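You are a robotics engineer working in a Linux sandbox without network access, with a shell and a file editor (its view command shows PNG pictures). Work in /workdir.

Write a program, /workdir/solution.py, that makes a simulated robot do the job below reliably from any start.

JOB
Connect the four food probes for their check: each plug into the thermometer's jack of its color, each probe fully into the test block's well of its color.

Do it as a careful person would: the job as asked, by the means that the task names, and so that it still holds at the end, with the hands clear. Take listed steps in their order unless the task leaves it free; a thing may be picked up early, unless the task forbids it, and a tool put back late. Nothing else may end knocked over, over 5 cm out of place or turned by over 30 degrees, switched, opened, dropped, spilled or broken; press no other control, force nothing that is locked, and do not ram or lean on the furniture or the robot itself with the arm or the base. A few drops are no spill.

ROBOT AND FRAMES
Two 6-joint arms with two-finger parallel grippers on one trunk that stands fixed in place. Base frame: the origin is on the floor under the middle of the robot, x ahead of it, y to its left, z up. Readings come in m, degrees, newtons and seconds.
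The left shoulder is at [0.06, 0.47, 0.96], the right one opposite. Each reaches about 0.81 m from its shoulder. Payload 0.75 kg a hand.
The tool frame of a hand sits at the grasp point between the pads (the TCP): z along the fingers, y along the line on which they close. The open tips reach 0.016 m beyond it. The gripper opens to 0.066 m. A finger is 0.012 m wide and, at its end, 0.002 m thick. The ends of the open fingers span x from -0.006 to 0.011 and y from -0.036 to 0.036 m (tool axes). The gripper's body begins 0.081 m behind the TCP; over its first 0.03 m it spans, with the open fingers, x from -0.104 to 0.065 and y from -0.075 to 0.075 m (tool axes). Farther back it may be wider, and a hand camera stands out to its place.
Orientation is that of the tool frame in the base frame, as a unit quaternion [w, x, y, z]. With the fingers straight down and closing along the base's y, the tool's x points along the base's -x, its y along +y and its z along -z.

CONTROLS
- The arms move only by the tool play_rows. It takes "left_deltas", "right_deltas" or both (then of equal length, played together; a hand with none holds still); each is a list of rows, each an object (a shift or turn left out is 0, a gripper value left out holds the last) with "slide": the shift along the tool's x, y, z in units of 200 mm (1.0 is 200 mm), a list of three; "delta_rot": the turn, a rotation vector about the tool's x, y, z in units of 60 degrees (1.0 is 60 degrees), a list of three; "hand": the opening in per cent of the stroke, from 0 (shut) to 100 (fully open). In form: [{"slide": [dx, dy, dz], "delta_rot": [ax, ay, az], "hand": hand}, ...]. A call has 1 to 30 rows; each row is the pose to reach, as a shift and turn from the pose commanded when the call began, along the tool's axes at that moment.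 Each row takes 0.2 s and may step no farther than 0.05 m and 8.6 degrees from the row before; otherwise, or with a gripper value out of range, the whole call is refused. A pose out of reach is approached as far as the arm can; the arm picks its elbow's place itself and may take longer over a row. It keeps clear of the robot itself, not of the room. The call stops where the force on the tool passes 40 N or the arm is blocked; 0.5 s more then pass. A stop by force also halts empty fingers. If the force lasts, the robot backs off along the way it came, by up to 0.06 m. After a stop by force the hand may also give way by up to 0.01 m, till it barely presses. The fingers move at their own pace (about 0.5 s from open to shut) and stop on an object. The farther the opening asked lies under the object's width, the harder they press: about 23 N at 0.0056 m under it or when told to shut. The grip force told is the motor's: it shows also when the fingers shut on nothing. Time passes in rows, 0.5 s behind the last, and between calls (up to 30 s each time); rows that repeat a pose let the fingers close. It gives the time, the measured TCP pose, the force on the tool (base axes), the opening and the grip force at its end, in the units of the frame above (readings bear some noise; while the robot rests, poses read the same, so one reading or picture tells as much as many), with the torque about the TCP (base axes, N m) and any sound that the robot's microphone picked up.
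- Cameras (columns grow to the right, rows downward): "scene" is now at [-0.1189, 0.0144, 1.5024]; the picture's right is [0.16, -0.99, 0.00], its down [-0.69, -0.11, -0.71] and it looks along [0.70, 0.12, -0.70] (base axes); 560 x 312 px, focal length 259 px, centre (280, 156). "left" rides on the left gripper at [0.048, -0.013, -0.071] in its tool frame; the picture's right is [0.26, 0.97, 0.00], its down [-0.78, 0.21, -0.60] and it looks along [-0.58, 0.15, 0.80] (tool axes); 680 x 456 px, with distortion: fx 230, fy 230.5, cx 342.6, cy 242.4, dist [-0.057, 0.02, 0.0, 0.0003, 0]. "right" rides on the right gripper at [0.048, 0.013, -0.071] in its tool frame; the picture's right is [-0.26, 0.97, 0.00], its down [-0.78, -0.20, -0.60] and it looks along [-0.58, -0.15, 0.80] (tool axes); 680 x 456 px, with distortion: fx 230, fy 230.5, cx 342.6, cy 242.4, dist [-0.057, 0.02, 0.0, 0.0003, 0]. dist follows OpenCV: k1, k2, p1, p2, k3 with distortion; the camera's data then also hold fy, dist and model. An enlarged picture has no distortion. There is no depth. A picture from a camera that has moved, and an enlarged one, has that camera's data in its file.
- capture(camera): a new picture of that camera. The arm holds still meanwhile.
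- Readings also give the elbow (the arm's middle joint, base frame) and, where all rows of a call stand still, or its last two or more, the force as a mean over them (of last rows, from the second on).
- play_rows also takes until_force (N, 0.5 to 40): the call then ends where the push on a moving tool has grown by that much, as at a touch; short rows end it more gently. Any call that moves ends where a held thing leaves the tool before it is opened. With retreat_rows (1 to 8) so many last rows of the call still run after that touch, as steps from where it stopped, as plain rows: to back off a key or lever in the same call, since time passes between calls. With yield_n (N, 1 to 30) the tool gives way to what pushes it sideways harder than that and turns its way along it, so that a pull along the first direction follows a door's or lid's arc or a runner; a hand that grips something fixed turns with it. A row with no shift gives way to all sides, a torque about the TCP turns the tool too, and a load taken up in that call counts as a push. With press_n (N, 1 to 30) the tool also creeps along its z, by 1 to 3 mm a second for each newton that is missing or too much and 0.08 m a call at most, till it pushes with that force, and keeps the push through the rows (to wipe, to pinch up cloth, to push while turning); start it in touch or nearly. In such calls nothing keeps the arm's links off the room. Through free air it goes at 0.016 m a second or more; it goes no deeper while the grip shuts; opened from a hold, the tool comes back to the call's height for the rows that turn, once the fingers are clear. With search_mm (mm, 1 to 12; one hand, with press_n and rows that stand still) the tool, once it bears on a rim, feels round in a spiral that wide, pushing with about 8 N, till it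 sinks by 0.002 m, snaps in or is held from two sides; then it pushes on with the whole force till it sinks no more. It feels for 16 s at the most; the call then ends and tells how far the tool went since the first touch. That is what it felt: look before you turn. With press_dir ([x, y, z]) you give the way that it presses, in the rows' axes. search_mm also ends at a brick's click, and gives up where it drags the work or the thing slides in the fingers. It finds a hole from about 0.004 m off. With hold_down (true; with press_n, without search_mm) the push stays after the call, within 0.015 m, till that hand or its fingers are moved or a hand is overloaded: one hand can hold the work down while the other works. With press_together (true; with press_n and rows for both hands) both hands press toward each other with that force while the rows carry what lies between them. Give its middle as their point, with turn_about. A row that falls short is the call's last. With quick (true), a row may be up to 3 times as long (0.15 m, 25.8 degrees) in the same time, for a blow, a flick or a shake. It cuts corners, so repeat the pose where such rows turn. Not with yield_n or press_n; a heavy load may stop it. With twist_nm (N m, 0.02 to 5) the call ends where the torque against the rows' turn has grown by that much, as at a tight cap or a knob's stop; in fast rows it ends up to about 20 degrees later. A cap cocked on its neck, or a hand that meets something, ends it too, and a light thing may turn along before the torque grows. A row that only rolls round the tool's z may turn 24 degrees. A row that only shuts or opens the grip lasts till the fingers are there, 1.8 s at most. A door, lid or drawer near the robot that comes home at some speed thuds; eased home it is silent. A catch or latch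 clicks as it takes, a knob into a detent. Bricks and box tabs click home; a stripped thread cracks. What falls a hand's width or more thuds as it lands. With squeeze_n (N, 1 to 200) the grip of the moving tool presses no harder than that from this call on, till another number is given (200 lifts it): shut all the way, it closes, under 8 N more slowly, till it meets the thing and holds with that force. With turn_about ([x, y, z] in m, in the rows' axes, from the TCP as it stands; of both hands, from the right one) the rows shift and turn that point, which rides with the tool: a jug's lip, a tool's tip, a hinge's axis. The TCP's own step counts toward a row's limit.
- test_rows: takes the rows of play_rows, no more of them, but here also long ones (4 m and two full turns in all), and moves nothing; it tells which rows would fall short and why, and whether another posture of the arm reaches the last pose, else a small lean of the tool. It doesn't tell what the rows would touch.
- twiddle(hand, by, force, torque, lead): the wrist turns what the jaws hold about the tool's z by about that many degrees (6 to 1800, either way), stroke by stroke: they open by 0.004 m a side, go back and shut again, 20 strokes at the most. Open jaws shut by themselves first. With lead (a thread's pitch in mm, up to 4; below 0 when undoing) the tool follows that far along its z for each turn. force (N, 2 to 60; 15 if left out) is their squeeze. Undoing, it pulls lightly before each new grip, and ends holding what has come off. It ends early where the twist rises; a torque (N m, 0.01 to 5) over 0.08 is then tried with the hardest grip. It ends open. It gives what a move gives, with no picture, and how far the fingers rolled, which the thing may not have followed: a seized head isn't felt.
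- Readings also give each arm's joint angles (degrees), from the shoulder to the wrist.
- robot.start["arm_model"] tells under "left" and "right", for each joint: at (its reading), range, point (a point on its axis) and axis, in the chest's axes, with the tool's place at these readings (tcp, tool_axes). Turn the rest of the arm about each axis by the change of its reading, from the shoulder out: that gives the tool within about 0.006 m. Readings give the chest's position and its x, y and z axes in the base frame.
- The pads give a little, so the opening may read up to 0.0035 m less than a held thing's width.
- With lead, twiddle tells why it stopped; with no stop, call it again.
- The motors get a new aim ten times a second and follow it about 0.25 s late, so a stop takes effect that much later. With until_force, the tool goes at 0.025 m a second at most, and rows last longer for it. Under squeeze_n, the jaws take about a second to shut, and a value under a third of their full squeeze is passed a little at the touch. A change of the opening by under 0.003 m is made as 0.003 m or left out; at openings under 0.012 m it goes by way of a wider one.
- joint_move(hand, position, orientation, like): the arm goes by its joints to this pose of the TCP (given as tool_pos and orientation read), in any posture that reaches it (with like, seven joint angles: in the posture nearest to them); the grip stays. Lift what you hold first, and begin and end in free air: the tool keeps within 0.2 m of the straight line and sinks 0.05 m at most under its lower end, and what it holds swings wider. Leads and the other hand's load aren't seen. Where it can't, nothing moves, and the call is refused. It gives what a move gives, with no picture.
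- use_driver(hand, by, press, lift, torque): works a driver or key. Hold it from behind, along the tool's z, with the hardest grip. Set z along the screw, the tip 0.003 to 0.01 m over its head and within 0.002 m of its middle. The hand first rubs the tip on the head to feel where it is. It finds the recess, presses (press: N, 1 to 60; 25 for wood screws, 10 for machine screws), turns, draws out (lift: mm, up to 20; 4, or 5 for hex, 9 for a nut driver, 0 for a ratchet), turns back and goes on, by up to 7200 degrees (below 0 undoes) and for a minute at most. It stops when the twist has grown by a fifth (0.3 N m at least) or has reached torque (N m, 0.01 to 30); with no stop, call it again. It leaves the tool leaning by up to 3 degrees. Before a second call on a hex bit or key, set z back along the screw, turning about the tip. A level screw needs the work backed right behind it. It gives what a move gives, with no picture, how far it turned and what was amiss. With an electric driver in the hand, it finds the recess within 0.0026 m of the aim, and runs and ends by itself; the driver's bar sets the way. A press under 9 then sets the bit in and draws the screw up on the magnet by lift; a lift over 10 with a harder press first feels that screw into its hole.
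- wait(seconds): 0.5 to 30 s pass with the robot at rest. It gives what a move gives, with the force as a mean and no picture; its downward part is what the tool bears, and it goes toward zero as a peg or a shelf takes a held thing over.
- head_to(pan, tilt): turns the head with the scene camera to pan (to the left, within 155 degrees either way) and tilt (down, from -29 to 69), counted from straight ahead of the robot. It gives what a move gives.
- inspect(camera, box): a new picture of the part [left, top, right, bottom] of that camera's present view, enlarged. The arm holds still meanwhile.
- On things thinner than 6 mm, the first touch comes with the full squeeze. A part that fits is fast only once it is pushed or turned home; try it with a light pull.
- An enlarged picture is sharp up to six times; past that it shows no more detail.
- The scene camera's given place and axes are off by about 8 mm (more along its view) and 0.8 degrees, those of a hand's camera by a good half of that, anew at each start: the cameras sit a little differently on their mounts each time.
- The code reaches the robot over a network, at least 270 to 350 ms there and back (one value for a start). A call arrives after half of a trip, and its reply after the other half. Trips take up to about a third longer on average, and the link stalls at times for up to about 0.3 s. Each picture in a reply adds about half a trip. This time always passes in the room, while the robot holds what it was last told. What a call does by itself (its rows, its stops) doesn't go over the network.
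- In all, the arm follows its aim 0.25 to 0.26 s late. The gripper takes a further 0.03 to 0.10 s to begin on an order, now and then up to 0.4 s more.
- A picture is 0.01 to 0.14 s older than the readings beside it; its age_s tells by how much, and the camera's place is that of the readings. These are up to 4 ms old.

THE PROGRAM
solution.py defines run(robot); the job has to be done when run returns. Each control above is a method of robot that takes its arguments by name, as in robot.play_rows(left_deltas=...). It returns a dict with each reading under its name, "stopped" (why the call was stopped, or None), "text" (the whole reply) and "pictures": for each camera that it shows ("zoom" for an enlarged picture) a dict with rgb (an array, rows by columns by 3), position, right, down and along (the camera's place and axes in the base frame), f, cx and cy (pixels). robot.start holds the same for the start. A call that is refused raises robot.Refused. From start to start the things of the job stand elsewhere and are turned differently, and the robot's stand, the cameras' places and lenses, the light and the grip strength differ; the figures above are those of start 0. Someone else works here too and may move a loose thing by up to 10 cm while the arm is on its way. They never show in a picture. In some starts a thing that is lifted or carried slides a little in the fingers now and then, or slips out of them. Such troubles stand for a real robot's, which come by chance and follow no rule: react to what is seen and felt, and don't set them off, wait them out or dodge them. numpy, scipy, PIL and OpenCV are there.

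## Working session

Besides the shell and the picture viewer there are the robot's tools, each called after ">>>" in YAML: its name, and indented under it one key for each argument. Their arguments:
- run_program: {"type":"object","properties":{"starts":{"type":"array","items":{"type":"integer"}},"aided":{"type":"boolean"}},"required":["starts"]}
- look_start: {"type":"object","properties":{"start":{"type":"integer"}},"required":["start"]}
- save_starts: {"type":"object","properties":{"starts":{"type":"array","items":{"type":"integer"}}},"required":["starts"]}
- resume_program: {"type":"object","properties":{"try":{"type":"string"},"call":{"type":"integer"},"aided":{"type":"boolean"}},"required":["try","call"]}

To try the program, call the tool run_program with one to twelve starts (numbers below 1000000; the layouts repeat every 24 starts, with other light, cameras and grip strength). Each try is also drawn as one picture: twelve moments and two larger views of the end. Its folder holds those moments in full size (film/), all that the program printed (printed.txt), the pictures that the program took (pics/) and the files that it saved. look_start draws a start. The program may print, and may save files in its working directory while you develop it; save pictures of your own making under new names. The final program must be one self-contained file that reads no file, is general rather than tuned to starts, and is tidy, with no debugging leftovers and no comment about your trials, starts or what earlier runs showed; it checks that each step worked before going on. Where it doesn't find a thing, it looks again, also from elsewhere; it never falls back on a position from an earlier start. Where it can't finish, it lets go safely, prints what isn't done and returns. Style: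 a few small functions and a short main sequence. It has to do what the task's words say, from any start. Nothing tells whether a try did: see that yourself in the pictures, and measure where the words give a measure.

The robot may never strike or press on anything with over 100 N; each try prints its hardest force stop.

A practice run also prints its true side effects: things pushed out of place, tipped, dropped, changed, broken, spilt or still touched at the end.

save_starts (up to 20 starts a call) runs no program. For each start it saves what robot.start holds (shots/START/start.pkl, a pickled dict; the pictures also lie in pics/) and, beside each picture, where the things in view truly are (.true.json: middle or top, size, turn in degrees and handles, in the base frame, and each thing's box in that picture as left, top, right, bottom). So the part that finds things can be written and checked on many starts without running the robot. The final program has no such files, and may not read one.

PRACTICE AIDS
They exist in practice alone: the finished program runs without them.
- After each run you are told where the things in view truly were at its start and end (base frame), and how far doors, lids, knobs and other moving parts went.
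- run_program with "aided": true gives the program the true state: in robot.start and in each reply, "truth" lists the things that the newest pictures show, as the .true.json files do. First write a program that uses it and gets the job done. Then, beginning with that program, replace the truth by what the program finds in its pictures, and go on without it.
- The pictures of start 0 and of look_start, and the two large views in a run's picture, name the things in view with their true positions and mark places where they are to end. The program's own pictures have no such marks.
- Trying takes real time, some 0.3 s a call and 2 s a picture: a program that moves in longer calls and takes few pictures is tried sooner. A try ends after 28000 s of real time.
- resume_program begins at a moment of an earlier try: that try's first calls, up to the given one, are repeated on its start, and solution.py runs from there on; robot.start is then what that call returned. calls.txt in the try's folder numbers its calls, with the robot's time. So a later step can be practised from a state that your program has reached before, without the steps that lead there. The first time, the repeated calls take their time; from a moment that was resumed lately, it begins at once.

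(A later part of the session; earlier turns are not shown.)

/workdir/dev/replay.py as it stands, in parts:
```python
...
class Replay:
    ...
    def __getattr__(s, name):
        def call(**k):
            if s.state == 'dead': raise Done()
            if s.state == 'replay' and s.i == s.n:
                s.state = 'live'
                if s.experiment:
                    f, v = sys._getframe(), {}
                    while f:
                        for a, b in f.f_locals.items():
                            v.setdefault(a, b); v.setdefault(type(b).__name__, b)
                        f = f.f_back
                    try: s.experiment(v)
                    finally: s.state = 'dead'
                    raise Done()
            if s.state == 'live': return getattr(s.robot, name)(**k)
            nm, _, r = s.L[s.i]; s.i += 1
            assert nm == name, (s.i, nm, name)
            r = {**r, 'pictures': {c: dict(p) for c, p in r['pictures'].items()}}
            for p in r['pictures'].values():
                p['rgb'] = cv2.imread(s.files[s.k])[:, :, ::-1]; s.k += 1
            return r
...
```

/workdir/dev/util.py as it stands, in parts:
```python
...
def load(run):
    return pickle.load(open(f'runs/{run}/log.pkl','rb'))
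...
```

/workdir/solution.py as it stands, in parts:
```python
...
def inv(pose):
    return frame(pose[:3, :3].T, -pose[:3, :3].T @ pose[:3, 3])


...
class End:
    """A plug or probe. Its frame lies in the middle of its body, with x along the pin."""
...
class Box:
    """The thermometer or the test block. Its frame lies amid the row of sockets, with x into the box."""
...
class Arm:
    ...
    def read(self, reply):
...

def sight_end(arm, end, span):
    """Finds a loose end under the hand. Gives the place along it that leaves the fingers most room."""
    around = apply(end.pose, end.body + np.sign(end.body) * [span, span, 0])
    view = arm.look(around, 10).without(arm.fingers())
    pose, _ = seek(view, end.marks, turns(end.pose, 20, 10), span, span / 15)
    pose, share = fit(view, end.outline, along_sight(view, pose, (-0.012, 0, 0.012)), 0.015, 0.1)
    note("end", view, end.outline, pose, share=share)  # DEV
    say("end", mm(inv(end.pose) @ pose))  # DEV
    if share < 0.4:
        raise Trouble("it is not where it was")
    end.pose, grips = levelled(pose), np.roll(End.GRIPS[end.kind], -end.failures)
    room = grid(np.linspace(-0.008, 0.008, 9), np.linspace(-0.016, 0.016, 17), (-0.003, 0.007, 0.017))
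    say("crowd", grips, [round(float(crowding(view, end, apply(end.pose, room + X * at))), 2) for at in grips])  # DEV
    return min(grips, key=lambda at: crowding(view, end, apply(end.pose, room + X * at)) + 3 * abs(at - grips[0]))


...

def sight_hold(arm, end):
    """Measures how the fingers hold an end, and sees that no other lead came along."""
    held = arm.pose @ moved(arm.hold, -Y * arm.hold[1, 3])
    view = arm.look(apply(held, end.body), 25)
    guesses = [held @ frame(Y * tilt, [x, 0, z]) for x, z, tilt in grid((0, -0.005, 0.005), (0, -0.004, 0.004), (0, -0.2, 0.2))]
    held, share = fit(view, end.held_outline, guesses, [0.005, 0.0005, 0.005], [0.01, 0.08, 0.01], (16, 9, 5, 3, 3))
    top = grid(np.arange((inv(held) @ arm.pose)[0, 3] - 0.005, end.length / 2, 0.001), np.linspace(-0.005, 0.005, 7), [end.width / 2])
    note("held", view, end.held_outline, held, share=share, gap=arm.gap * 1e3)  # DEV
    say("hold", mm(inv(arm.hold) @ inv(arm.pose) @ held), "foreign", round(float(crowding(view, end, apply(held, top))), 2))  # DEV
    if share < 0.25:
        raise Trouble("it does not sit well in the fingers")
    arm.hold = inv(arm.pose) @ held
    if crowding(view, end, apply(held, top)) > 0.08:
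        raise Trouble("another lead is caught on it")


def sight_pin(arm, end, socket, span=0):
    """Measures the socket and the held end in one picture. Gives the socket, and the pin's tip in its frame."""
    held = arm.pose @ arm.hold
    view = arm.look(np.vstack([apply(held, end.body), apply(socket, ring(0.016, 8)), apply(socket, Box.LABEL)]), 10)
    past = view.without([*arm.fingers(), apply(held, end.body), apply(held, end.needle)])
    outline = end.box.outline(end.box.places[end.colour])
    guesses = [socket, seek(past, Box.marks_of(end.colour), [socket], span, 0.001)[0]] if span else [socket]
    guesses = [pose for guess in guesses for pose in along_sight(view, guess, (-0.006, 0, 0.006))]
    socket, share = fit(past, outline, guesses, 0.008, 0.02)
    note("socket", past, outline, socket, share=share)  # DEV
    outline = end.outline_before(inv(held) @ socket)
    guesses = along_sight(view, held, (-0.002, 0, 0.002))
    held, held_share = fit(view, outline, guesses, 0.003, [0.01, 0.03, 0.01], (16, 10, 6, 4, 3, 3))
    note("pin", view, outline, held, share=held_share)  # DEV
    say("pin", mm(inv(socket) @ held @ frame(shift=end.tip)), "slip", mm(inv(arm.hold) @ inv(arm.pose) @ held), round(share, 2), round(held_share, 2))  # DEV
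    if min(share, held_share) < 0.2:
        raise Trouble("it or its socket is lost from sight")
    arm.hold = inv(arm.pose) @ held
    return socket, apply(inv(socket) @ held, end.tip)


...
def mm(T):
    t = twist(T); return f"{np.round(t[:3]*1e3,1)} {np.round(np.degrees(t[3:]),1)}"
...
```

View /workdir/pics/a.png

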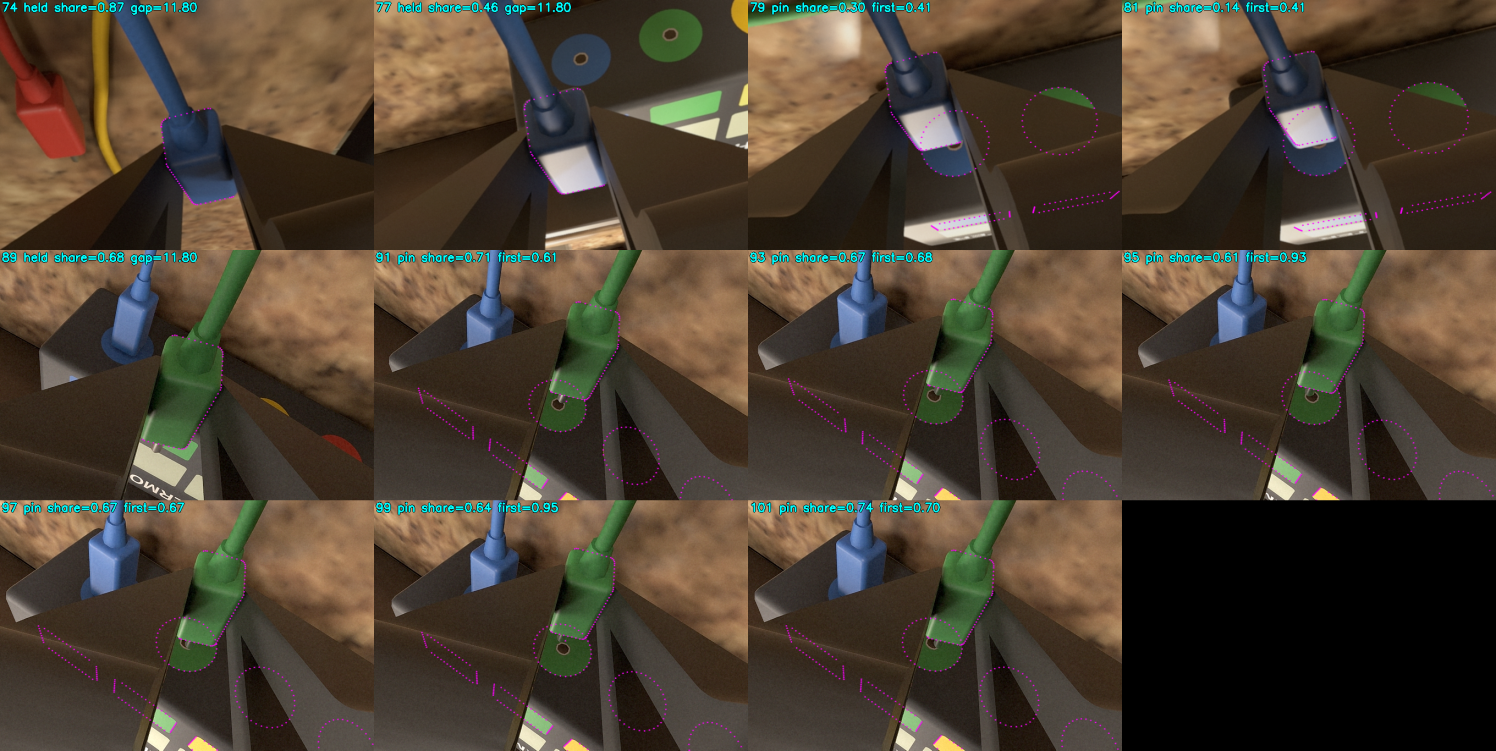

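```bash
cd /workdir && cat > dev/cases.py <<'EOF'
"""cases.py RUN...: replays runs with their own program, and stores the state at each hand picture."""
import sys, pickle, glob, copy, types, os, numpy as np
from multiprocessing import Pool
def one(run):
    src=open(f'/workdir/runs/{run}/solution.py').read()+"\nRUN,CALL,experiment=None,None,None\n"+open('/workdir/dev/replay.py').read()
    g={'__name__':'x'}; exec(src,g); out=[]
    rp=g['Replay'](None,run,10**9,None); L=rp.L
    def wrap(name):
        f=g[name]
        def w(arm,thing,*a):
            end=thing if hasattr(thing,'kind') else None; box=end.box if end else thing
            c=dict(run=run,fn=name,call=rp.i+1,side=arm.name,gap=arm.gap,mount=arm.mount,given=arm.given_mount,skew=arm.skew,offset=arm.offset,hold=arm.hold,args=a,
                   box=(list(box.places),box.pose,list(box.free)),end=end and (end.kind,end.colour,end.pose,end.failures))
            try: c['result']=f(arm,thing,*a); return c['result']
            finally: c.update(pose=arm.pose,hold_after=arm.hold,end_after=end and end.pose); out.append(c)
        g[name]=w
    for n in ('sight_pin','sight_hold','sight_end'): wrap(n)
    g['print']=lambda *a:None
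    try: g['_run'](rp)
    except Exception as e: print(run,'ended',repr(e)[:60])
    snaps=[i+1 for i,(n,k,r) in enumerate(L) if 'snap' in str(r.get('heard'))]
    pickle.dump((out,snaps),open(f'/workdir/runs/{run}/cases.pkl','wb'))
if __name__=='__main__':
    runs=[r.split('/')[-1] for a in sys.argv[1:] for r in sorted(glob.glob(f'/workdir/runs/{a}*'))]
    with Pool(min(len(runs),os.cpu_count())) as p: p.map(one,runs)
EOF
nproc; time python3 dev/cases.py 020; cat > t14.py <<'EOF'
exec(open('dev/lib.py').read())
for run,lo,hi in (('020_start61',73,103),('020_start52',44,73),('020_start51',76,120),('020_start61',172,222)):
    C,snaps=pickle.load(open(f'runs/{run}/cases.pkl','rb')); print(run)
    for c in C:
        if lo<c['call']<hi and c['fn']!='sight_end':
            e=End(*c['end'][:2]); e.box=Box(c['box'][0],c['box'][1])
            h=c['hold_after']; s=f"{c['call']} hold {np.round(h[:3,3]*1e3,1)}"
            if 'result' in c and c['fn']=='sight_pin': s+=f" socket {mm(inv(e.socket)@c['result'][0])} tip {np.round(c['result'][1]*1e3,1)}"
            print(' '.join(s.split()))
EOF
python3 t14.py
```

```text
2
020_start64 ended AttributeError("'int' object has no attribute 'max'")
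020_start61
86 hold [-3.8 0.3 15. ]
89 hold [-4.2 0.5 15.8]
91 hold [-4.4 0.6 16.1] socket [1.72 1.85 1.19] [-0.34 -0.03 0.28] tip [-17.4 2.3 8.5]
93 hold [-4.3 0.5 16. ] socket [1.47 1.21 1.58] [-0.38 -0.06 0.51] tip [-6.9 1.5 2.7]
95 hold [-4.5 0.7 16.3] socket [1.66 1.32 1.2 ] [-0.26 0.01 0.75] tip [-8.2 -0.4 5.2]
97 hold [-4.6 0.7 16.4] socket [1.65 1.13 1.13] [-0.22 0.06 0.71] tip [-5.6 2.3 4.9]
99 hold [-4.6 0.7 16.6] socket [1.47 1.44 1.45] [-0.24 0.2 0.81] tip [-7.6 -1.7 2.5]
101 hold [-4.4 0.6 16.2] socket [1.48 1.38 1.49] [-0.18 0.13 0.74] tip [-7.2 3.1 4.9]
020_start52
57 hold [-6.1 0.7 19.3]
60 hold [-9.4 1.9 26.4]
62 hold [-9.6 2.2 27.1] socket [ 0.2 -0.63 0.86] [-0.28 -0.28 0.14] tip [-17.3 4.9 5.7]
64 hold [-9. 1.8 25.4] socket [ 0.15 -0.69 0.95] [-0.32 -0.31 0.12] tip [-9.1 0.2 3.8]
66 hold [-9.2 1.8 25.7] socket [ 0.15 -0.34 0.89] [-0.3 -0.28 0.16] tip [-6.5 0.8 4.3]
72 hold [-9.1 2. 25.9] socket [ 0.09 -0.51 0.75] [-0.37 -0.29 0.13] tip [ 8.7 -2.1 0.1]
020_start51
89 hold [-5.8 0.3 13.5]
92 hold [-5.7 0.3 13.2]
94 hold [-6. 0.4 13.7] socket [ 0.68 -1.12 -0.07] [ 0.01 -0.2 -0.35] tip [-17.5 -1. 12.2]
96 hold [-6.1 0.4 13.9] socket [ 0.2 -1.01 -0.29] [ 0.05 -0.08 -0.18] tip [-6. -1.3 4.1]
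101 hold [-5.6 0.3 12.9] socket [ 0.33 -0.83 -0.37] [ 0.04 -0.04 -0.22] tip [ 1.8 -0.9 -0.3]
105 hold [-5.8 0.3 13.2] socket [ 0.87 -0.9 -0.31] [-0. -0.23 -0.44] tip [-7.6 1.1 4.7]
107 hold [-5.8 0.4 13.3] socket [ 0.06 -1.17 0.05] [ 0.06 -0.03 -0.22] tip [-6.6 -2.4 4.6]
109 hold [-6.1 0.4 13.8] socket [ 0.14 -0.91 -0.15] [ 0.07 -0.02 -0.21] tip [-5.5 0.2 5.7]
111 hold [-6.2 0.5 14. ] socket [-0.26 -1.04 -0.04] [0.27 0.1 0.19] tip [-7.5 -1.3 4.9]
117 hold [-6.3 0.6 14.3] socket [ 0.28 -0.86 -0.17] [ 0.17 -0.1 -0.06] tip [ 9.4 0.1 -1. ]
020_start61
183 hold [1.1 1.6 5.6]
186 hold [-3.5 -0.1 13.4]
188 hold [-3.8 -0.3 14. ] socket [ 1. -0.55 -0.22] [ 0.18 -0.28 -0.1 ] tip [-16.4 0.4 11.3]
190 hold [-3.8 -0.3 14. ] socket [ 1.18 -1.09 -0.16] [ 0.17 -0.37 -0.2 ] tip [-5.3 1.2 4.7]
192 hold [-3.6 -0.2 13.7] socket [ 1.27 -1. -0.25] [ 0.21 -0.43 -0.19] tip [-9.1 -1.6 5.4]
194 hold [-4. -0.4 14.5] socket [ 1.15 -0.98 -0.11] [ 0.17 -0.38 -0.19] tip [-5.2 0.6 3.8]
202 hold [-3.6 -0.2 13.6] socket [ 1.78 -1.71 -0.41] [ 0.22 -0.45 -0.33] tip [-0.1 3.5 -0.6]
206 hold [-3.8 -0.4 14.2] socket [ 1.07 -0.94 0.08] [ 0.16 -0.37 -0.19] tip [-6.4 -0.7 3.4]
208 hold [-3.7 -0.3 14. ] socket [ 1.26 -1.05 -0.04] [ 0.15 -0.42 -0.21] tip [-6.5 1.5 6.9]
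210 hold [-4. -0.4 14.4] socket [ 1.36 -1. 0.05] [ 0.16 -0.41 -0.21] tip [-6.7 1.1 3.7]
216 hold [-3.5 -0.2 13.5] socket [ 1.49 -1.47 0.18] [ 0.26 -0.5 -0.26] tip [ 6.1 0.2 -0. ]
real	1m27.044s
user	2m21.148s
sys	0m7.273s
```

```bash
cd /workdir && wc -l src/*.py && cat src/a_vision.py src/b_things.py
```

```text
  244 src/a_vision.py
  105 src/b_things.py
  207 src/c_arm.py
   89 src/d_survey.py
  274 src/e_job.py
   75 src/f_main.py
   29 src/z_dev.py
 1023 total
"""Connects four food probes: each plug into the thermometer, each probe into the test block.

The head camera finds the boxes and the loose ends of the leads. A hand then takes one end,
measures with its own camera how it holds it, lines it up with its socket and pushes till it snaps.
"""
import contextlib
import copy
import itertools

import cv2
import numpy as np
from scipy.spatial.transform import Rotation

COLOURS = ("green", "red", "blue", "yellow")
X, Y, Z = np.eye(3)


class Trouble(Exception):
    """A step did not work."""


# Poses, as 4 x 4 matrices


def unit(v):
    return v / np.linalg.norm(v, axis=-1, keepdims=True)


def frame(turn=(0, 0, 0), shift=(0, 0, 0)):
    """A pose from a rotation (matrix or vector) and a place."""
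    pose, turn = np.eye(4), np.asarray(turn, float)
    pose[:3, :3] = turn if turn.ndim == 2 else Rotation.from_rotvec(turn).as_matrix()
    pose[:3, 3] = shift
    return pose


def inv(pose):
    return frame(pose[:3, :3].T, -pose[:3, :3].T @ pose[:3, 3])


def apply(pose, points):
    return np.asarray(points) @ pose[:3, :3].T + pose[:3, 3]


def twist(pose):
    """Shift and rotation vector of a pose."""
    return np.r_[pose[:3, 3], Rotation.from_matrix(pose[:3, :3]).as_rotvec()]


def moved(pose, shift):
    return frame(shift=shift) @ pose


def turned(pose, turn, pivot=None):
    pivot = pose[:3, 3] if pivot is None else pivot
    return frame(turn, pivot) @ moved(pose, -pivot)


def heading(pose):
    return np.arctan2(pose[1, 0], pose[0, 0])


def levelled(pose):
    return frame(Z * heading(pose), pose[:3, 3])


def turns(pose, span, step):
    """The pose, turned about the upright by up to so many degrees either way."""
    return [turned(pose, Z * np.radians(angle)) for angle in np.arange(-span, span + step / 2, step)]


def grid(*axes):
    return np.array(list(itertools.product(*axes)), float)


# Pictures


def ramp(v, low, high):
    return np.clip((v - low) / (high - low), 0, 1)


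class View:
    """A picture without distortion, with its camera."""

    def __init__(self, pic):
        axes = np.c_[pic["right"], pic["down"], pic["along"]]
        self.pose = frame(Rotation.from_matrix(axes).as_matrix(), pic["position"])
        self.f, self.centre = pic["f"], np.array([pic["cx"], pic["cy"]]) - 0.5
        rgb = np.asarray(pic["rgb"], np.float32)
        self.rgb = cv2.GaussianBlur(rgb, (0, 0), 0.8)
        self.light = cv2.GaussianBlur((rgb / 255) ** 1.6, (0, 0), 0.8)
        self.size = np.array(rgb.shape[1::-1])
        self.clear = np.ones(rgb.shape[:2], np.float32)
        self.masks = {}

    @property
    def eye(self):
        return self.pose[:3, 3]

    def project(self, points):
        q = apply(inv(self.pose), points)
        return self.centre + self.f * q[..., :2] / np.maximum(q[..., 2:], 1e-3)

    def at_height(self, pixels, height):
        """Where the rays of these pixels meet a level plane."""
        flat = (np.asarray(pixels) - self.centre) / self.f
        rays = np.concatenate([flat, np.ones_like(flat[..., :1])], -1) @ self.pose[:3, :3].T
        return self.eye + rays * (height - self.eye[2]) / rays[..., 2:]

    def without(self, solids):
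        """The same view, blind where these convex solids stand in it."""
        view = copy.copy(self)
        view.clear = self.clear.copy()
        for corners in solids:
            hull = cv2.convexHull(self.project(corners).clip(-3e4, 3e4).round().astype(np.int32))
            cv2.fillConvexPoly(view.clear, hull, 0)
        return view

    def mask(self, what):
        """How much each pixel looks like one of the colours, any of them, or a dark thing, from 0 to 1."""
        if what not in self.masks:
            r, g, b = np.moveaxis(self.rgb, -1, 0)
            top = self.rgb.max(-1) + 12
            self.masks[what] = {
                "red": lambda: ramp((r - g - 1.5 * np.abs(g - b)) / top, 0.15, 0.35),
                "yellow": lambda: ramp((np.minimum(r, g) - b - 2 * np.maximum(g - r, 0)) / top, 0.29, 0.41),
                "green": lambda: ramp((g - np.maximum(r, b)) / top, 0.05, 0.2),
                "blue": lambda: ramp((b - 0.5 * (r + g)) / top, 0.1, 0.28),
                "any": lambda: np.max([self.mask(colour) for colour in COLOURS], 0),
                "dark": lambda: 1 - ramp(np.log(top), np.log(40), np.log(160)),
            }[what]().astype(np.float32)
        return self.masks[what]

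    def sample(self, image, pixels):
        """The image's values at a table of pixels; 0 outside it."""
        pixels = np.asarray(pixels, np.float32)
        return cv2.remap(image, pixels[..., 0], pixels[..., 1], cv2.INTER_LINEAR)

    def shows(self, what, points, hidden=0.3):
        """How much of a colour is seen at each of these points."""
        pixels = self.project(np.reshape(points, (-1, np.shape(points)[-2], 3)))
        clear = self.sample(self.clear, pixels)
        return clear * self.sample(self.mask(what), pixels) + (1 - clear) * hidden


def seek(view, marks, guesses, span, step):
    """Slides a model from each guess to where its marks match the picture best.

    marks lists (colour, points, weight). Gives the pose and its score, 1 being a full match.
    """
    line = np.arange(-span, span + step / 2, step)
    shifts, best, top = grid(line, line, [0])[:, None], None, -np.inf
    for guess in guesses:
        score = sum(weight * view.shows(what, apply(guess, points) + shifts).mean(1) for what, points, weight in marks)
        if score.max() > top:
            best, top = moved(guess, shifts[score.argmax(), 0]), score.max()
    return best, top


def find_edges(view, pixels, normals, what, reach):
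    """For each outline point, how far along its normal the colour ends, and how plainly."""
    steps = np.arange(-reach - 4, reach + 5)
    lines = pixels[:, None] + normals[:, None] * steps[:, None]
    rgb, inside, clear = (view.sample(image, lines) for image in (view.light, view.mask(what), view.clear))
    slope = np.linalg.norm(rgb[:, 5:-3] - rgb[:, 3:-5], axis=-1) / (rgb.max((1, 2))[:, None] + 0.02)
    drop = np.maximum(inside[:, :-8] + inside[:, 1:-7] - inside[:, 7:-1] - inside[:, 8:], 0) / 2
    drop *= clear[:, :-8] * clear[:, 8:]
    score = slope * drop * np.exp(-0.7 * (steps[4:-4] / reach) ** 2)
    best, row = score.argmax(1).clip(1, 2 * reach - 1), np.arange(len(score))
    a, b, c = (slope[row, best + i] for i in (-1, 0, 1))
    fine = np.clip((c - a) / (2 * np.maximum(2 * b - a - c, 1e-6)), -0.7, 0.7)
    return best - reach + fine, ramp(drop[row, best], 0.05, 0.4) * ramp(b, 0.01, 0.06), clear[:, reach + 4]


def fit_once(view, outline, guess, spread, reaches):
    pose = guess
    for reach in reaches:
        camera, found = inv(pose) @ view.pose, []
        for what, points, outs in outline(camera[:3, 3]):
            if len(points):
                normals = outs @ camera[:3, :2]
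                gain = view.f / ((points - camera[:3, 3]) @ camera[:3, 2]) / np.linalg.norm(normals, axis=1)
                edges = find_edges(view, view.project(apply(pose, points)), unit(normals), what, reach)
                found.append((gain[:, None] * np.c_[outs, np.cross(points, outs)], *edges))
        rows, gaps, plain, in_sight = (np.concatenate(column) for column in zip(*found))
        step, off = np.zeros(6), twist(inv(guess) @ pose)
        for scale in (0.6, 0.4, 0.3, 0.22, 0.22):
            w = plain / (1 + ((gaps - rows @ step) / (scale * reach + 0.2)) ** 2) ** 2 / (1 + 0.3 * reach) ** 2
            step = np.linalg.solve((rows.T * w) @ rows + np.diag(spread ** -2), (rows.T * w) @ gaps - off / spread ** 2)
        pose = pose @ frame(step[3:], step[:3])
    hits = np.sum((plain > 0.3) / (1 + ((gaps - rows @ step) / 1.5) ** 4))
    return pose, hits / max(in_sight.sum(), 60), hits


def fit(view, outline, guesses, shift, turn, reaches=(20, 12, 7, 4, 3, 3)):
    """Moves a model from each guess till its outline lies on the picture's edges.

    outline(eye) lists (colour, points, outward normals) in the model's frame; shift and turn say how
    unsure the guesses are. Gives the best pose and the share of the outline in sight that was found.
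    """
    spread = np.r_[np.ones(3) * shift, np.ones(3) * turn]
    return max((fit_once(view, outline, guess, spread, reaches) for guess in guesses), key=lambda one: one[2])[:2]


def along_sight(view, pose, depths):
    return [moved(pose, unit(pose[:3, 3] - view.eye) * depth) for depth in depths]


def rim_outline(corners, eye, step, closed=True):
    """Points along a chain of corners, with the outward normals as seen from the eye."""
    a, b = (corners, np.roll(corners, -1, 0)) if closed else (corners[:-1], corners[1:])
    counts = np.maximum(np.linalg.norm(b - a, axis=1) // step, 1).astype(int)
    share = np.concatenate([0.07 + 0.86 * (np.arange(n) + 0.5) / n for n in counts])[:, None]
    a, b = np.repeat(a, counts, 0), np.repeat(b, counts, 0)
    points = a + share * (b - a)
    outs = unit(np.cross(b - a, points - eye))
    return points, outs * np.sign(np.sum(outs * (points - corners.mean(0)), 1))[:, None]


def bar_outline(half, radius, eye, step=0.0007):
    """The same for the silhouette of a bar with rounded edges."""
    half, points, outs = np.subtract(half, radius), [], []
    for signs in grid(*[(-1, 0, 1)] * 3):
        if np.all(signs):
            p = signs * half
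            across, a = unit(np.cross(p - eye, X)), np.arange(0, 2 * np.pi, 0.15)[:, None]
            out = np.cos(a) * across + np.sin(a) * np.cross(unit(p - eye), across)
        elif np.count_nonzero(signs) == 2:
            along = 1 - np.abs(signs)
            p = signs * half + np.outer(np.arange(-half @ along, half @ along, step), along)
            out = unit(np.cross(along, p - eye))
            out = out * np.sign(out @ signs)[:, None]
        else:
            continue
        rim = np.all(out * signs >= 0, 1)
        points.append((p + radius * out)[rim])
        outs.append(out[rim])
    return np.vstack(points), np.vstack(outs)


def ring(radius, n):
    a = np.arange(n) * 2 * np.pi / n
    return radius * np.c_[0 * a, np.cos(a), np.sin(a)]


# The things of the job

COUNTER = 0.91


class End:
    """A plug or probe. Its frame lies in the middle of its body, with x along the pin."""

    SIZES = {"plug": (0.028, 0.013, 0.014), "probe": (0.050, 0.014, 0.045)}
    GRIPS = {"plug": (-0.005, -0.001, -0.008), "probe": (-0.005, 0.007, -0.016, 0.001, -0.011)}
    EDGE, PIN_RADIUS = 0.00175, 0.0017

    def __init__(self, kind, colour):
        self.kind, self.colour, self.name = kind, colour, f"{colour} {kind}"
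        self.length, self.width, self.pin = self.SIZES[kind]
        front, half = self.length / 2, self.width / 2
        self.opening = self.width + 0.011
        self.tip, self.home = X * (front + self.pin), frame(shift=-X * front)
        self.body = grid((-front - 0.008, front + 0.001), *[(-half - 0.001, half + 0.001)] * 2)
        self.needle = grid((front, self.tip[0] + 0.001), *[(-0.002, 0.002)] * 2)
        along, sides = np.linspace(-front + 0.001, front - 0.001, 8), np.linspace(-0.011, 0.011, 7)
        self.marks = [(colour, points, weight) for points, weight in (
            (grid(along, *[(0.002 - half, half - 0.002)] * 2), 0.8),
            (grid(-front - np.array([0.005, 0.009, 0.013, 0.017]), [0], [-0.001]), 0.2),
            (grid(along, (-0.016, 0.016), [0]), -0.3),
            (grid(front + np.array([0.008, 0.012, 0.016]), sides, [0]), -0.5),
            (grid(-front - np.array([0.011, 0.016]), (-0.007, 0.007), [0]), -0.2))]
        self.box, self.pose, self.failures = None, None, 0
        self.short = None  # how far it has yet to go, once its pin is in the socket

    @property
    def socket(self):
        return self.box.pose @ frame(shift=self.box.places[self.colour])

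    def outline(self, eye):
        return [(self.colour, *bar_outline(np.array([self.length, self.width, self.width]) / 2, self.EDGE, eye))]

    def held_outline(self, eye):
        """The outline without the side that the nearer finger covers."""
        (colour, points, outs), = self.outline(eye)
        seen = outs[:, 1] * np.sign(eye[1]) < 0.6
        return [(colour, points[seen], outs[seen])]

    def pin_outline(self, eye):
        """The sides of the pin, as far as they show beyond the body."""
        across = unit(np.cross(X, self.tip - eye))
        axis = self.tip - np.outer(np.arange(0.002, self.pin, 0.0005), X)
        outs = np.repeat([across, -across], len(axis), 0)
        points = np.vstack([axis, axis]) + self.PIN_RADIUS * outs
        height = points[:, 2] + (eye[2] - points[:, 2]) * (points[:, 0] - self.length / 2) / (points[:, 0] - eye[0])
        seen = height > self.width / 2 + 0.001
        return points[seen], outs[seen]

    def outline_before(self, socket):
        """The held outline, and the pin where it shows against the coloured disc of a socket at this pose."""
        def outline(eye):
            points, outs = self.pin_outline(eye)
            near, far = apply(inv(socket), points), apply(inv(socket), eye)
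            radius = np.linalg.norm(near + (far - near) * near[:, :1] / (near[:, :1] - far[0]), axis=1)
            seen = (radius > 0.004) & (radius < 0.011) & (near[:, 0] < 0)
            return self.held_outline(eye) + [(self.colour, points[seen], -outs[seen])]
        return outline


class Box:
    """The thermometer or the test block. Its frame lies amid the row of sockets, with x into the box."""

    PITCH, DISC, HEIGHT = 0.036, 0.01204, 0.03
    LABEL = np.array([[0.00535, -0.01373], [0.02185, -0.01373], [0.02185, 0.01373], [0.00535, 0.01373]])
    LABEL = np.c_[LABEL, np.full(4, 0.02613)]
    SPOTS = np.vstack([ring(0.008, 8), grid((0.009, 0.018), (-0.01, -0.004, 0.004, 0.01), [0.02613])])
    PLACES = np.outer(np.array([1.5, 0.5, -0.5, -1.5]) * PITCH, Y)
    GAPS = grid([0], np.arange(-2, 3) * PITCH, (-0.006, 0.006, 0.019))
    CORNERS = grid((-0.002, 0.08), (-0.087, 0.087), (-0.027, 0.028))

    def __init__(self, order, pose):
        self.places, self.pose, self.free = dict(zip(order, self.PLACES)), pose, list(order)

    @classmethod
    def marks_of(cls, colour):
        return [(colour, cls.SPOTS, 1), (colour, ring(0.016, 8), -0.4)]

    def marks(self):
        return [(colour, points + self.places[colour], weight / len(self.free))
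                for colour in self.free for _, points, weight in self.marks_of(colour)]

    def outline(self, origin=np.zeros(3)):
        """The rims of the coloured labels, and of the discs round the free sockets."""
        rims = [(colour, self.LABEL + at - origin) for colour, at in self.places.items()]
        rims += [(colour, ring(self.DISC, 72) + self.places[colour] - origin) for colour in self.free]
        return lambda eye: [(colour, *rim_outline(rim, eye, 0.001)) for colour, rim in rims]


def finger_outline(gap):
    """The silhouette of the open fingertips, in the tool's frame."""
    tip = np.array([[0.0083, 0.0075, 0.001], [0.005, 0.0015, 0.016], [0.005, 0, 0.016],
                    [-0.005, 0, 0.016], [-0.0076, 0, 0.001]]) + Y * gap / 2
    return lambda eye: [("dark", *rim_outline(tip * [1, side, 1], eye, 0.0005, closed=False)) for side in (-1, 1)]


def finger_solids(gap):
    wedge = np.vstack([grid((-0.0053, 0.0053), (-0.0002, 0.002), [0.0163]), grid((-0.02, 0.02), (0.0055, 0.035), [-0.06])])
    return [(wedge + Y * gap / 2) * [1, side, 1] for side in (-1, 1)]
```

```bash
cd /workdir && cat src/c_arm.py src/d_survey.py
```

```text
# The arms

DOWN = np.diag([-1.0, 1.0, -1.0])
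ARM, HAND = 0.606, 0.2
OPEN = 0.066
JOINTS, STIFFNESS = [0, 1, 3, 4, 5, 6], (80, 260, 260, 80, 160, 11)


def path(start, goal, step):
    """Poses that lead straight from start to goal."""
    shift, turn = goal[:3, 3] - start[:3, 3], twist(goal @ inv(start))[3:]
    n = int(max(1, np.ceil(np.linalg.norm(shift) / step), np.ceil(np.linalg.norm(turn) / np.radians(7.5))))
    return [moved(turned(start, turn * i / n), shift * i / n) for i in range(1, n + 1)]


class Arm:
    """One arm: its readings, the pose it was last told (aim) and its camera."""

    def __init__(self, robot, name):
        self.robot, self.name = robot, name
        self.side = 1 if name == "left" else -1
        self.shoulder = np.array([0.06, 0.47 * self.side, 0.96])
        self.offset, self.skew = np.zeros(3), np.eye(4)
        self.read(robot.start)
        self.aim = self.pose
        self.camera = View(robot.start["pictures"][name])
        self.mount = self.given_mount = inv(self.pose) @ self.camera.pose
        model = robot.start["arm_model"][name]
        self.zero, self.axes = np.radians(model["at"])[JOINTS], unit(np.array(model["axis"])[JOINTS])
        self.pivots = np.array(model["point"])[JOINTS] + robot.start["chest position"]
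        self.hold, self.calibrated = None, False

    def read(self, reply):
        w, x, y, z = reply[self.name + "_orientation"]
        turn = Rotation.from_quat([x, y, z, w]).as_matrix()
        self.pose = frame(turn, reply[self.name + "_tool_pos"] + self.offset) @ self.skew
        self.force = np.array(reply.get(self.name + "_mean force", reply[self.name + "_ft_force"]))
        self.angles = np.radians(reply[self.name + "_joint angles"])[JOINTS]
        self.gap = reply[self.name + "_finger_gap"]
        self.heard = str(reply.get("heard", ""))

    def correct(self, pose):
        """Takes this to be the tool's true pose, and corrects all further readings alike."""
        shift, turn = pose[:3, 3] - self.pose[:3, 3], frame(self.pose[:3, :3].T @ pose[:3, :3])
        self.offset, self.skew = self.offset + shift, self.skew @ turn
        self.pose, self.aim = pose, moved(self.aim, shift) @ turn

    def posture(self, pose):
        """For a pose of the tool: the way from shoulder to wrist, and the wrist's bend and roll in degrees."""
        pose = pose @ inv(self.skew)
        way = apply(pose, -HAND * Z) - self.offset - self.shoulder
        length = np.linalg.norm(way)
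        slope = np.arcsin(way[2] / length) - np.arccos(min(length / ARM, 1))
        forearm = (np.cos(slope) * unit(way * [1, 1, 0]) + np.sin(slope) * Z) @ pose[:3, :3]
        return way, np.degrees(np.arccos(forearm[2])), np.degrees(np.arctan2(forearm[1], -forearm[0]))

    def spare(self, pose):
        """How much reach is left at a pose; below 0 where the arm can't take it."""
        way, bend, roll = self.posture(pose)
        return min(ARM - np.linalg.norm(way), (126 - bend) * 0.003, (175 - abs(roll)) * 0.003)

    def drawn_in(self, pose, spare):
        """The pose, shifted toward the shoulder if it leaves less reach than this."""
        way = self.posture(pose)[0]
        flat = np.linalg.norm(way[:2])
        return moved(pose, way * [1, 1, 0] * min(0, np.sqrt((ARM - spare) ** 2 - way[2] ** 2) / flat - 1))

    def leaning(self, aim, force):
        """The aim at which the soft joints push with this force where they would else come to rest."""
        motion, give = np.eye(4), np.eye(4)
        for axis, pivot, angle, stiffness in zip(self.axes, self.pivots, self.angles - self.zero, STIFFNESS):
            way, at = motion[:3, :3] @ axis, apply(motion, pivot) + self.offset
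            give = give @ turned(np.eye(4), way * (np.cross(way, self.pose[:3, 3] - at) @ force) / stiffness, at)
            motion = motion @ turned(np.eye(4), axis * angle, pivot)
        return give @ aim

    def play(self, poses, gap=None, thrust=False):
        """Moves through these poses. Only a thrust may be stopped on the way."""
        for first in range(0, len(poses), 30):
            aims = [self.drawn_in(pose, 0.002) for pose in poses[first:first + 30]]
            steps = [twist(self.skew @ inv(self.aim) @ aim @ inv(self.skew)) for aim in aims]
            grip = {} if gap is None else {"hand": float(100 * gap / OPEN)}
            rows = [{"slide": (step[:3] / 0.2).tolist(), "delta_rot": (np.degrees(step[3:]) / 60).tolist(), **grip}
                    for step in steps]
            try:
                reply = self.robot.play_rows(**{self.name + "_deltas": rows}, quick=thrust)
            except self.robot.Refused as refusal:
                raise Trouble(refusal) from refusal
            self.read(reply)
            self.aim = self.pose if reply["stopped"] else aims[-1]
            if reply["stopped"]: say("STOP", reply["stopped"], self.gap, self.force)  # DEV
            if self.hold is not None and self.gap < 0.008:
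                self.hold = None
                raise Trouble("it slipped out of the fingers")
            if reply["stopped"] and not thrust:
                raise Trouble(reply["stopped"])

    def go(self, *goals, step=0.035, gap=None):
        legs = zip((self.aim, *goals), goals)
        self.play([pose for start, goal in legs for pose in path(start, goal, step)], gap)

    def travel(self, goal, gap=None):
        """A long move, which turns the wrist the way round that its joint allows."""
        via = []
        if abs(self.posture(self.aim)[2] - self.posture(goal)[2]) > 160:
            middle = (self.aim[:3, 3] + goal[:3, 3]) / 2
            out = middle - self.shoulder
            via = [turned(frame(DOWN, middle), Z * np.arctan2(out[1], out[0]))]
        self.go(*via, self.drawn_in(goal, 0.008), gap=gap)

    @property
    def lag(self):
        return self.aim @ inv(self.pose)

    def settle(self, goal, within):
        """Goes to a pose and makes up for the joints' lag, unless the tool comes to bear on something."""
        for _ in range(4):
            self.go(self.lag @ goal, step=0.008)
            say("settle", mm(inv(goal) @ self.pose), self.force)  # DEV
            if np.all(np.abs((inv(goal) @ self.pose)[:3, 3]) < within) or self.force[2] > 8:
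                return

    def close_in(self, aim, way):
        """Comes up to an aim along a fixed way, so that the joints lag as they did the last time."""
        back = moved(aim, -0.028 * way)
        self.play(path(self.aim, back, 0.02) + [back] + path(back, aim, 0.006))

    def set_gap(self, gap):
        self.play([self.aim] * 3, gap)

    def park(self):
        spot = frame(DOWN, [0.25, 0.52 * self.side, 1.15])
        if np.abs(self.aim - spot).max() > 1e-3:
            self.travel(spot)

    def look(self, points, margin):
        """An enlarged picture of the hand's camera that shows these points."""
        camera = self.camera
        camera.pose = self.pose @ self.mount
        pixels = np.clip(camera.project(points), 0, camera.size)
        half = camera.size / 2 * np.clip(np.max((np.ptp(pixels, axis=0) + 2 * margin) / camera.size), 1 / 6, 1)
        middle = np.clip((pixels.max(0) + pixels.min(0)) / 2, half, camera.size - half)
        box = np.r_[middle - half, middle + half].round().tolist()
        view = View(self.robot.inspect(camera=self.name, box=box)["pictures"]["zoom"])
        self.pose = moved(view.pose, self.offset) @ inv(self.given_mount) @ self.skew
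        view.pose = self.pose @ self.mount
        return view

    def fingers(self):
        return [apply(self.pose, solid) for solid in finger_solids(self.gap)]

    def find_fingertips(self):
        """Learns where the camera truly sits, from the open fingertips. Tells whether it saw them."""
        view = self.look(apply(self.pose, grid([0], (-0.035, 0.035), [0.014])), 45)
        view.pose, outline = self.mount, finger_outline(self.gap)
        marks = [("dark", points - side * 0.0007 * outs, side)
                 for _, points, outs in outline(view.eye) for side in (-1, 1)]
        guesses = [frame(shift=unit(0.016 * Z - view.eye) * depth) for depth in np.arange(-0.012, 0.013, 0.003)]
        pose, share = fit(view, outline, [seek(view, marks, guesses, 0.018, 0.0008)[0]], 0.005, 0.001, (10, 6, 4, 3, 3))
        note("fingers", view, outline, pose, share=share)  # DEV
        if share > 0.6:
            self.mount, self.calibrated = inv(pose) @ self.mount, True
        return self.calibrated


class Push:
    """A straight push, which starts from where the arm rests."""

    def __init__(self, arm, way):
        self.arm, self.way = arm, way
        self.aim, self.start, self.idle = arm.aim, arm.pose[:3, 3], arm.force
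        self.gone, self.snapped = 0, False

    def ahead(self, step, force):
        return self.arm.leaning(moved(self.aim, self.way * (self.gone + step)), self.way * force)

    def play(self, poses, thrust=False):
        """Gives how much farther these poses took the tool."""
        self.arm.play(poses, thrust=thrust)
        before, self.gone = self.gone, (self.arm.pose[:3, 3] - self.start) @ self.way
        self.snapped |= "snap" in self.arm.heard
        say("push", np.round((self.arm.pose[:3, 3] - self.start) * 1e3, 1), self.arm.force - self.idle, self.arm.heard, round(self.arm.spare(self.arm.aim), 3))  # DEV
        return self.gone - before

    def on(self, distance, force, step):
        """Pushes on in steps till it has gone that far, is held up against that force or hears a snap."""
        load = lean = 0
        while self.gone < distance and max(load, lean - 6) < force and not self.snapped:
            gain = self.play(path(self.arm.aim, self.ahead(step, lean), 0.008))
            load = max((self.idle - self.arm.force) @ self.way, 0)
            lean = load if gain > step / 3 else lean + 2.5

    def home(self, distance):
        """Pushes on in short thrusts, each firmer than the last that failed, till it hears the snap."""
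        force = 15
        while self.gone < distance and force <= 55 and not self.snapped:
            rise = [self.ahead(0.004, lean) for lean in np.linspace(8, force, 2 + force // 18)]
            say("thrust", force)  # DEV
            if self.play(path(self.arm.aim, rise[0], 0.04) + rise[1:] + rise[-1:] + rise[::-1], thrust=True) < 0.003:
                force += 5

    def ease(self):
        """Stays where it has got to, without pushing."""
        self.arm.go(moved(self.aim, self.arm.pose[:3, 3] - self.start - 0.002 * self.way), step=0.01)
        say("ease", np.round((self.arm.pose[:3, 3] - self.start) * 1e3, 1), self.arm.force - self.idle)  # DEV


# The survey from the head


def take_overview(robot, pan):
    """Two enlarged pictures of the counter from the head camera, joined side by side."""
    robot.head_to(pan=pan, tilt=46)
    whole = View(robot.capture(camera="scene")["pictures"]["scene"])
    pixels = whole.project(grid((0.21, 0.69), (-0.58, 0.58), [COUNTER]))
    low, high = pixels.min(0), pixels.max(0)
    size = whole.size * min(np.max((high - low) / whole.size / [2, 1]), 0.5)
    left, top = np.clip((low + high) / 2 - size * [1, 0.5], 0, whole.size - size * [2, 1])
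    tiles = [robot.inspect(camera="scene", box=[float(v) for v in (x, top, x + size[0], top + size[1])])
             for x in (left, left + size[0])]
    tiles = [tile["pictures"]["zoom"] for tile in tiles]
    return View({**tiles[0], "rgb": np.hstack([tile["rgb"] for tile in tiles])})


def blobs(view, what, size, count):
    """The pixels where a patch of a colour stands out from what is round it, the plainest first."""
    amount = cv2.blur(view.mask(what) * view.clear, size) - cv2.blur(view.mask(what), (45, 45))
    for _ in range(count):
        _, top, _, pixel = cv2.minMaxLoc(amount)
        if top > 0.2:
            yield pixel
        cv2.ellipse(amount, (pixel, (2.5 * size[0], 2.5 * size[1]), 0), 0, -1)


def find_boxes(view):
    """The dark thermometer and the light block, by the kind of end that they take, with their order of colours."""
    marks = [("any", np.vstack([Box.SPOTS + at for at in Box.PLACES]), 1), ("any", Box.GAPS, -0.6)]
    guesses = [frame(Z * np.radians(yaw), [0.44, y, COUNTER + Box.HEIGHT])
               for yaw in range(-24, 25, 8) for y in np.arange(-0.375, 0.4, 0.25)]
    boxes = []
    for _ in range(2):
        pose, _ = seek(view, marks, guesses, 0.13, 0.005)
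        pose, score = seek(view, marks, turns(pose, 6, 2), 0.005, 0.001)
        seen = {colour: view.shows(colour, apply(pose, Box.SPOTS + Box.PLACES[:, None])).mean(1) for colour in COLOURS}
        order = max(itertools.permutations(COLOURS), key=lambda one: sum(seen[c][i] for i, c in enumerate(one)))
        box = Box(order, pose)
        pose = box.pose = levelled(fit(view, box.outline(), [pose], [0.004, 0.004, 1e-5], [1e-4, 1e-4, 0.1], (4, 3, 3))[0])
        note("box", view, box.outline(), pose, score=score)  # DEV
        if min(seen[colour][i] for i, colour in enumerate(order)) < 0.3:
            return None
        boxes.append((np.median(view.shows("dark", apply(pose, Box.GAPS))), box))
        view = view.without([apply(pose, Box.CORNERS)])
    boxes.sort(key=lambda pair: pair[0])
    return {"probe": boxes[0][1], "plug": boxes[1][1]}


def find_end(view, end):
    """Where a loose end lies, or None."""
    height = COUNTER + end.width / 2
    spots = [view.at_height(pixel, height) for pixel in blobs(view, end.colour, (11, 9), 8)]
    guesses = [frame(Z * np.radians(yaw), spot) for spot in spots for yaw in range(0, 360, 15)]
    if not guesses:
        return None
    pose, _ = seek(view, end.marks, guesses, 0.018, 0.003)
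    pose, score = seek(view, end.marks, turns(pose, 12, 3), 0.004, 0.001)
    note(end.name, view, end.outline, pose, score=score)  # DEV
    return pose if score > 0.68 else None


def check_sockets(view, ends, boxes):
    """Sees whether the ends that were put in their sockets are still there."""
    for end in ends:
        end.box, end.pose = boxes[end.kind], None
        if end.short is not None:
            pose = end.socket @ end.home @ frame(shift=-X * end.short)
            _, score = seek(view, [(end.colour, grid((-0.012, -0.008, -0.004), (-0.003, 0.003), [0]), 1)], [pose], 0.004, 0.002)
            note("seated", view, end.outline, pose, score=score)  # DEV
            if score > 0.6:
                end.pose = pose
                end.box.free.remove(end.colour)
            else:
                end.short = None


def find_ends(view, ends):
    """Looks for the ends whose place is not known, before the boxes."""
    boxes = {end.box for end in ends}
    back = max(box.pose[0, 3] for box in boxes) + 0.08
    view = view.without([apply(box.pose, Box.CORNERS) for box in boxes] + [grid((back, 2), (-2, 2), [COUNTER])])
    for end in sorted(ends, key=lambda end: (end.pose is None, -end.length)):
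        if end.pose is None:
            end.pose = find_end(view, end)
        if end.pose is not None:
            view = view.without([apply(end.pose, end.body)])
```

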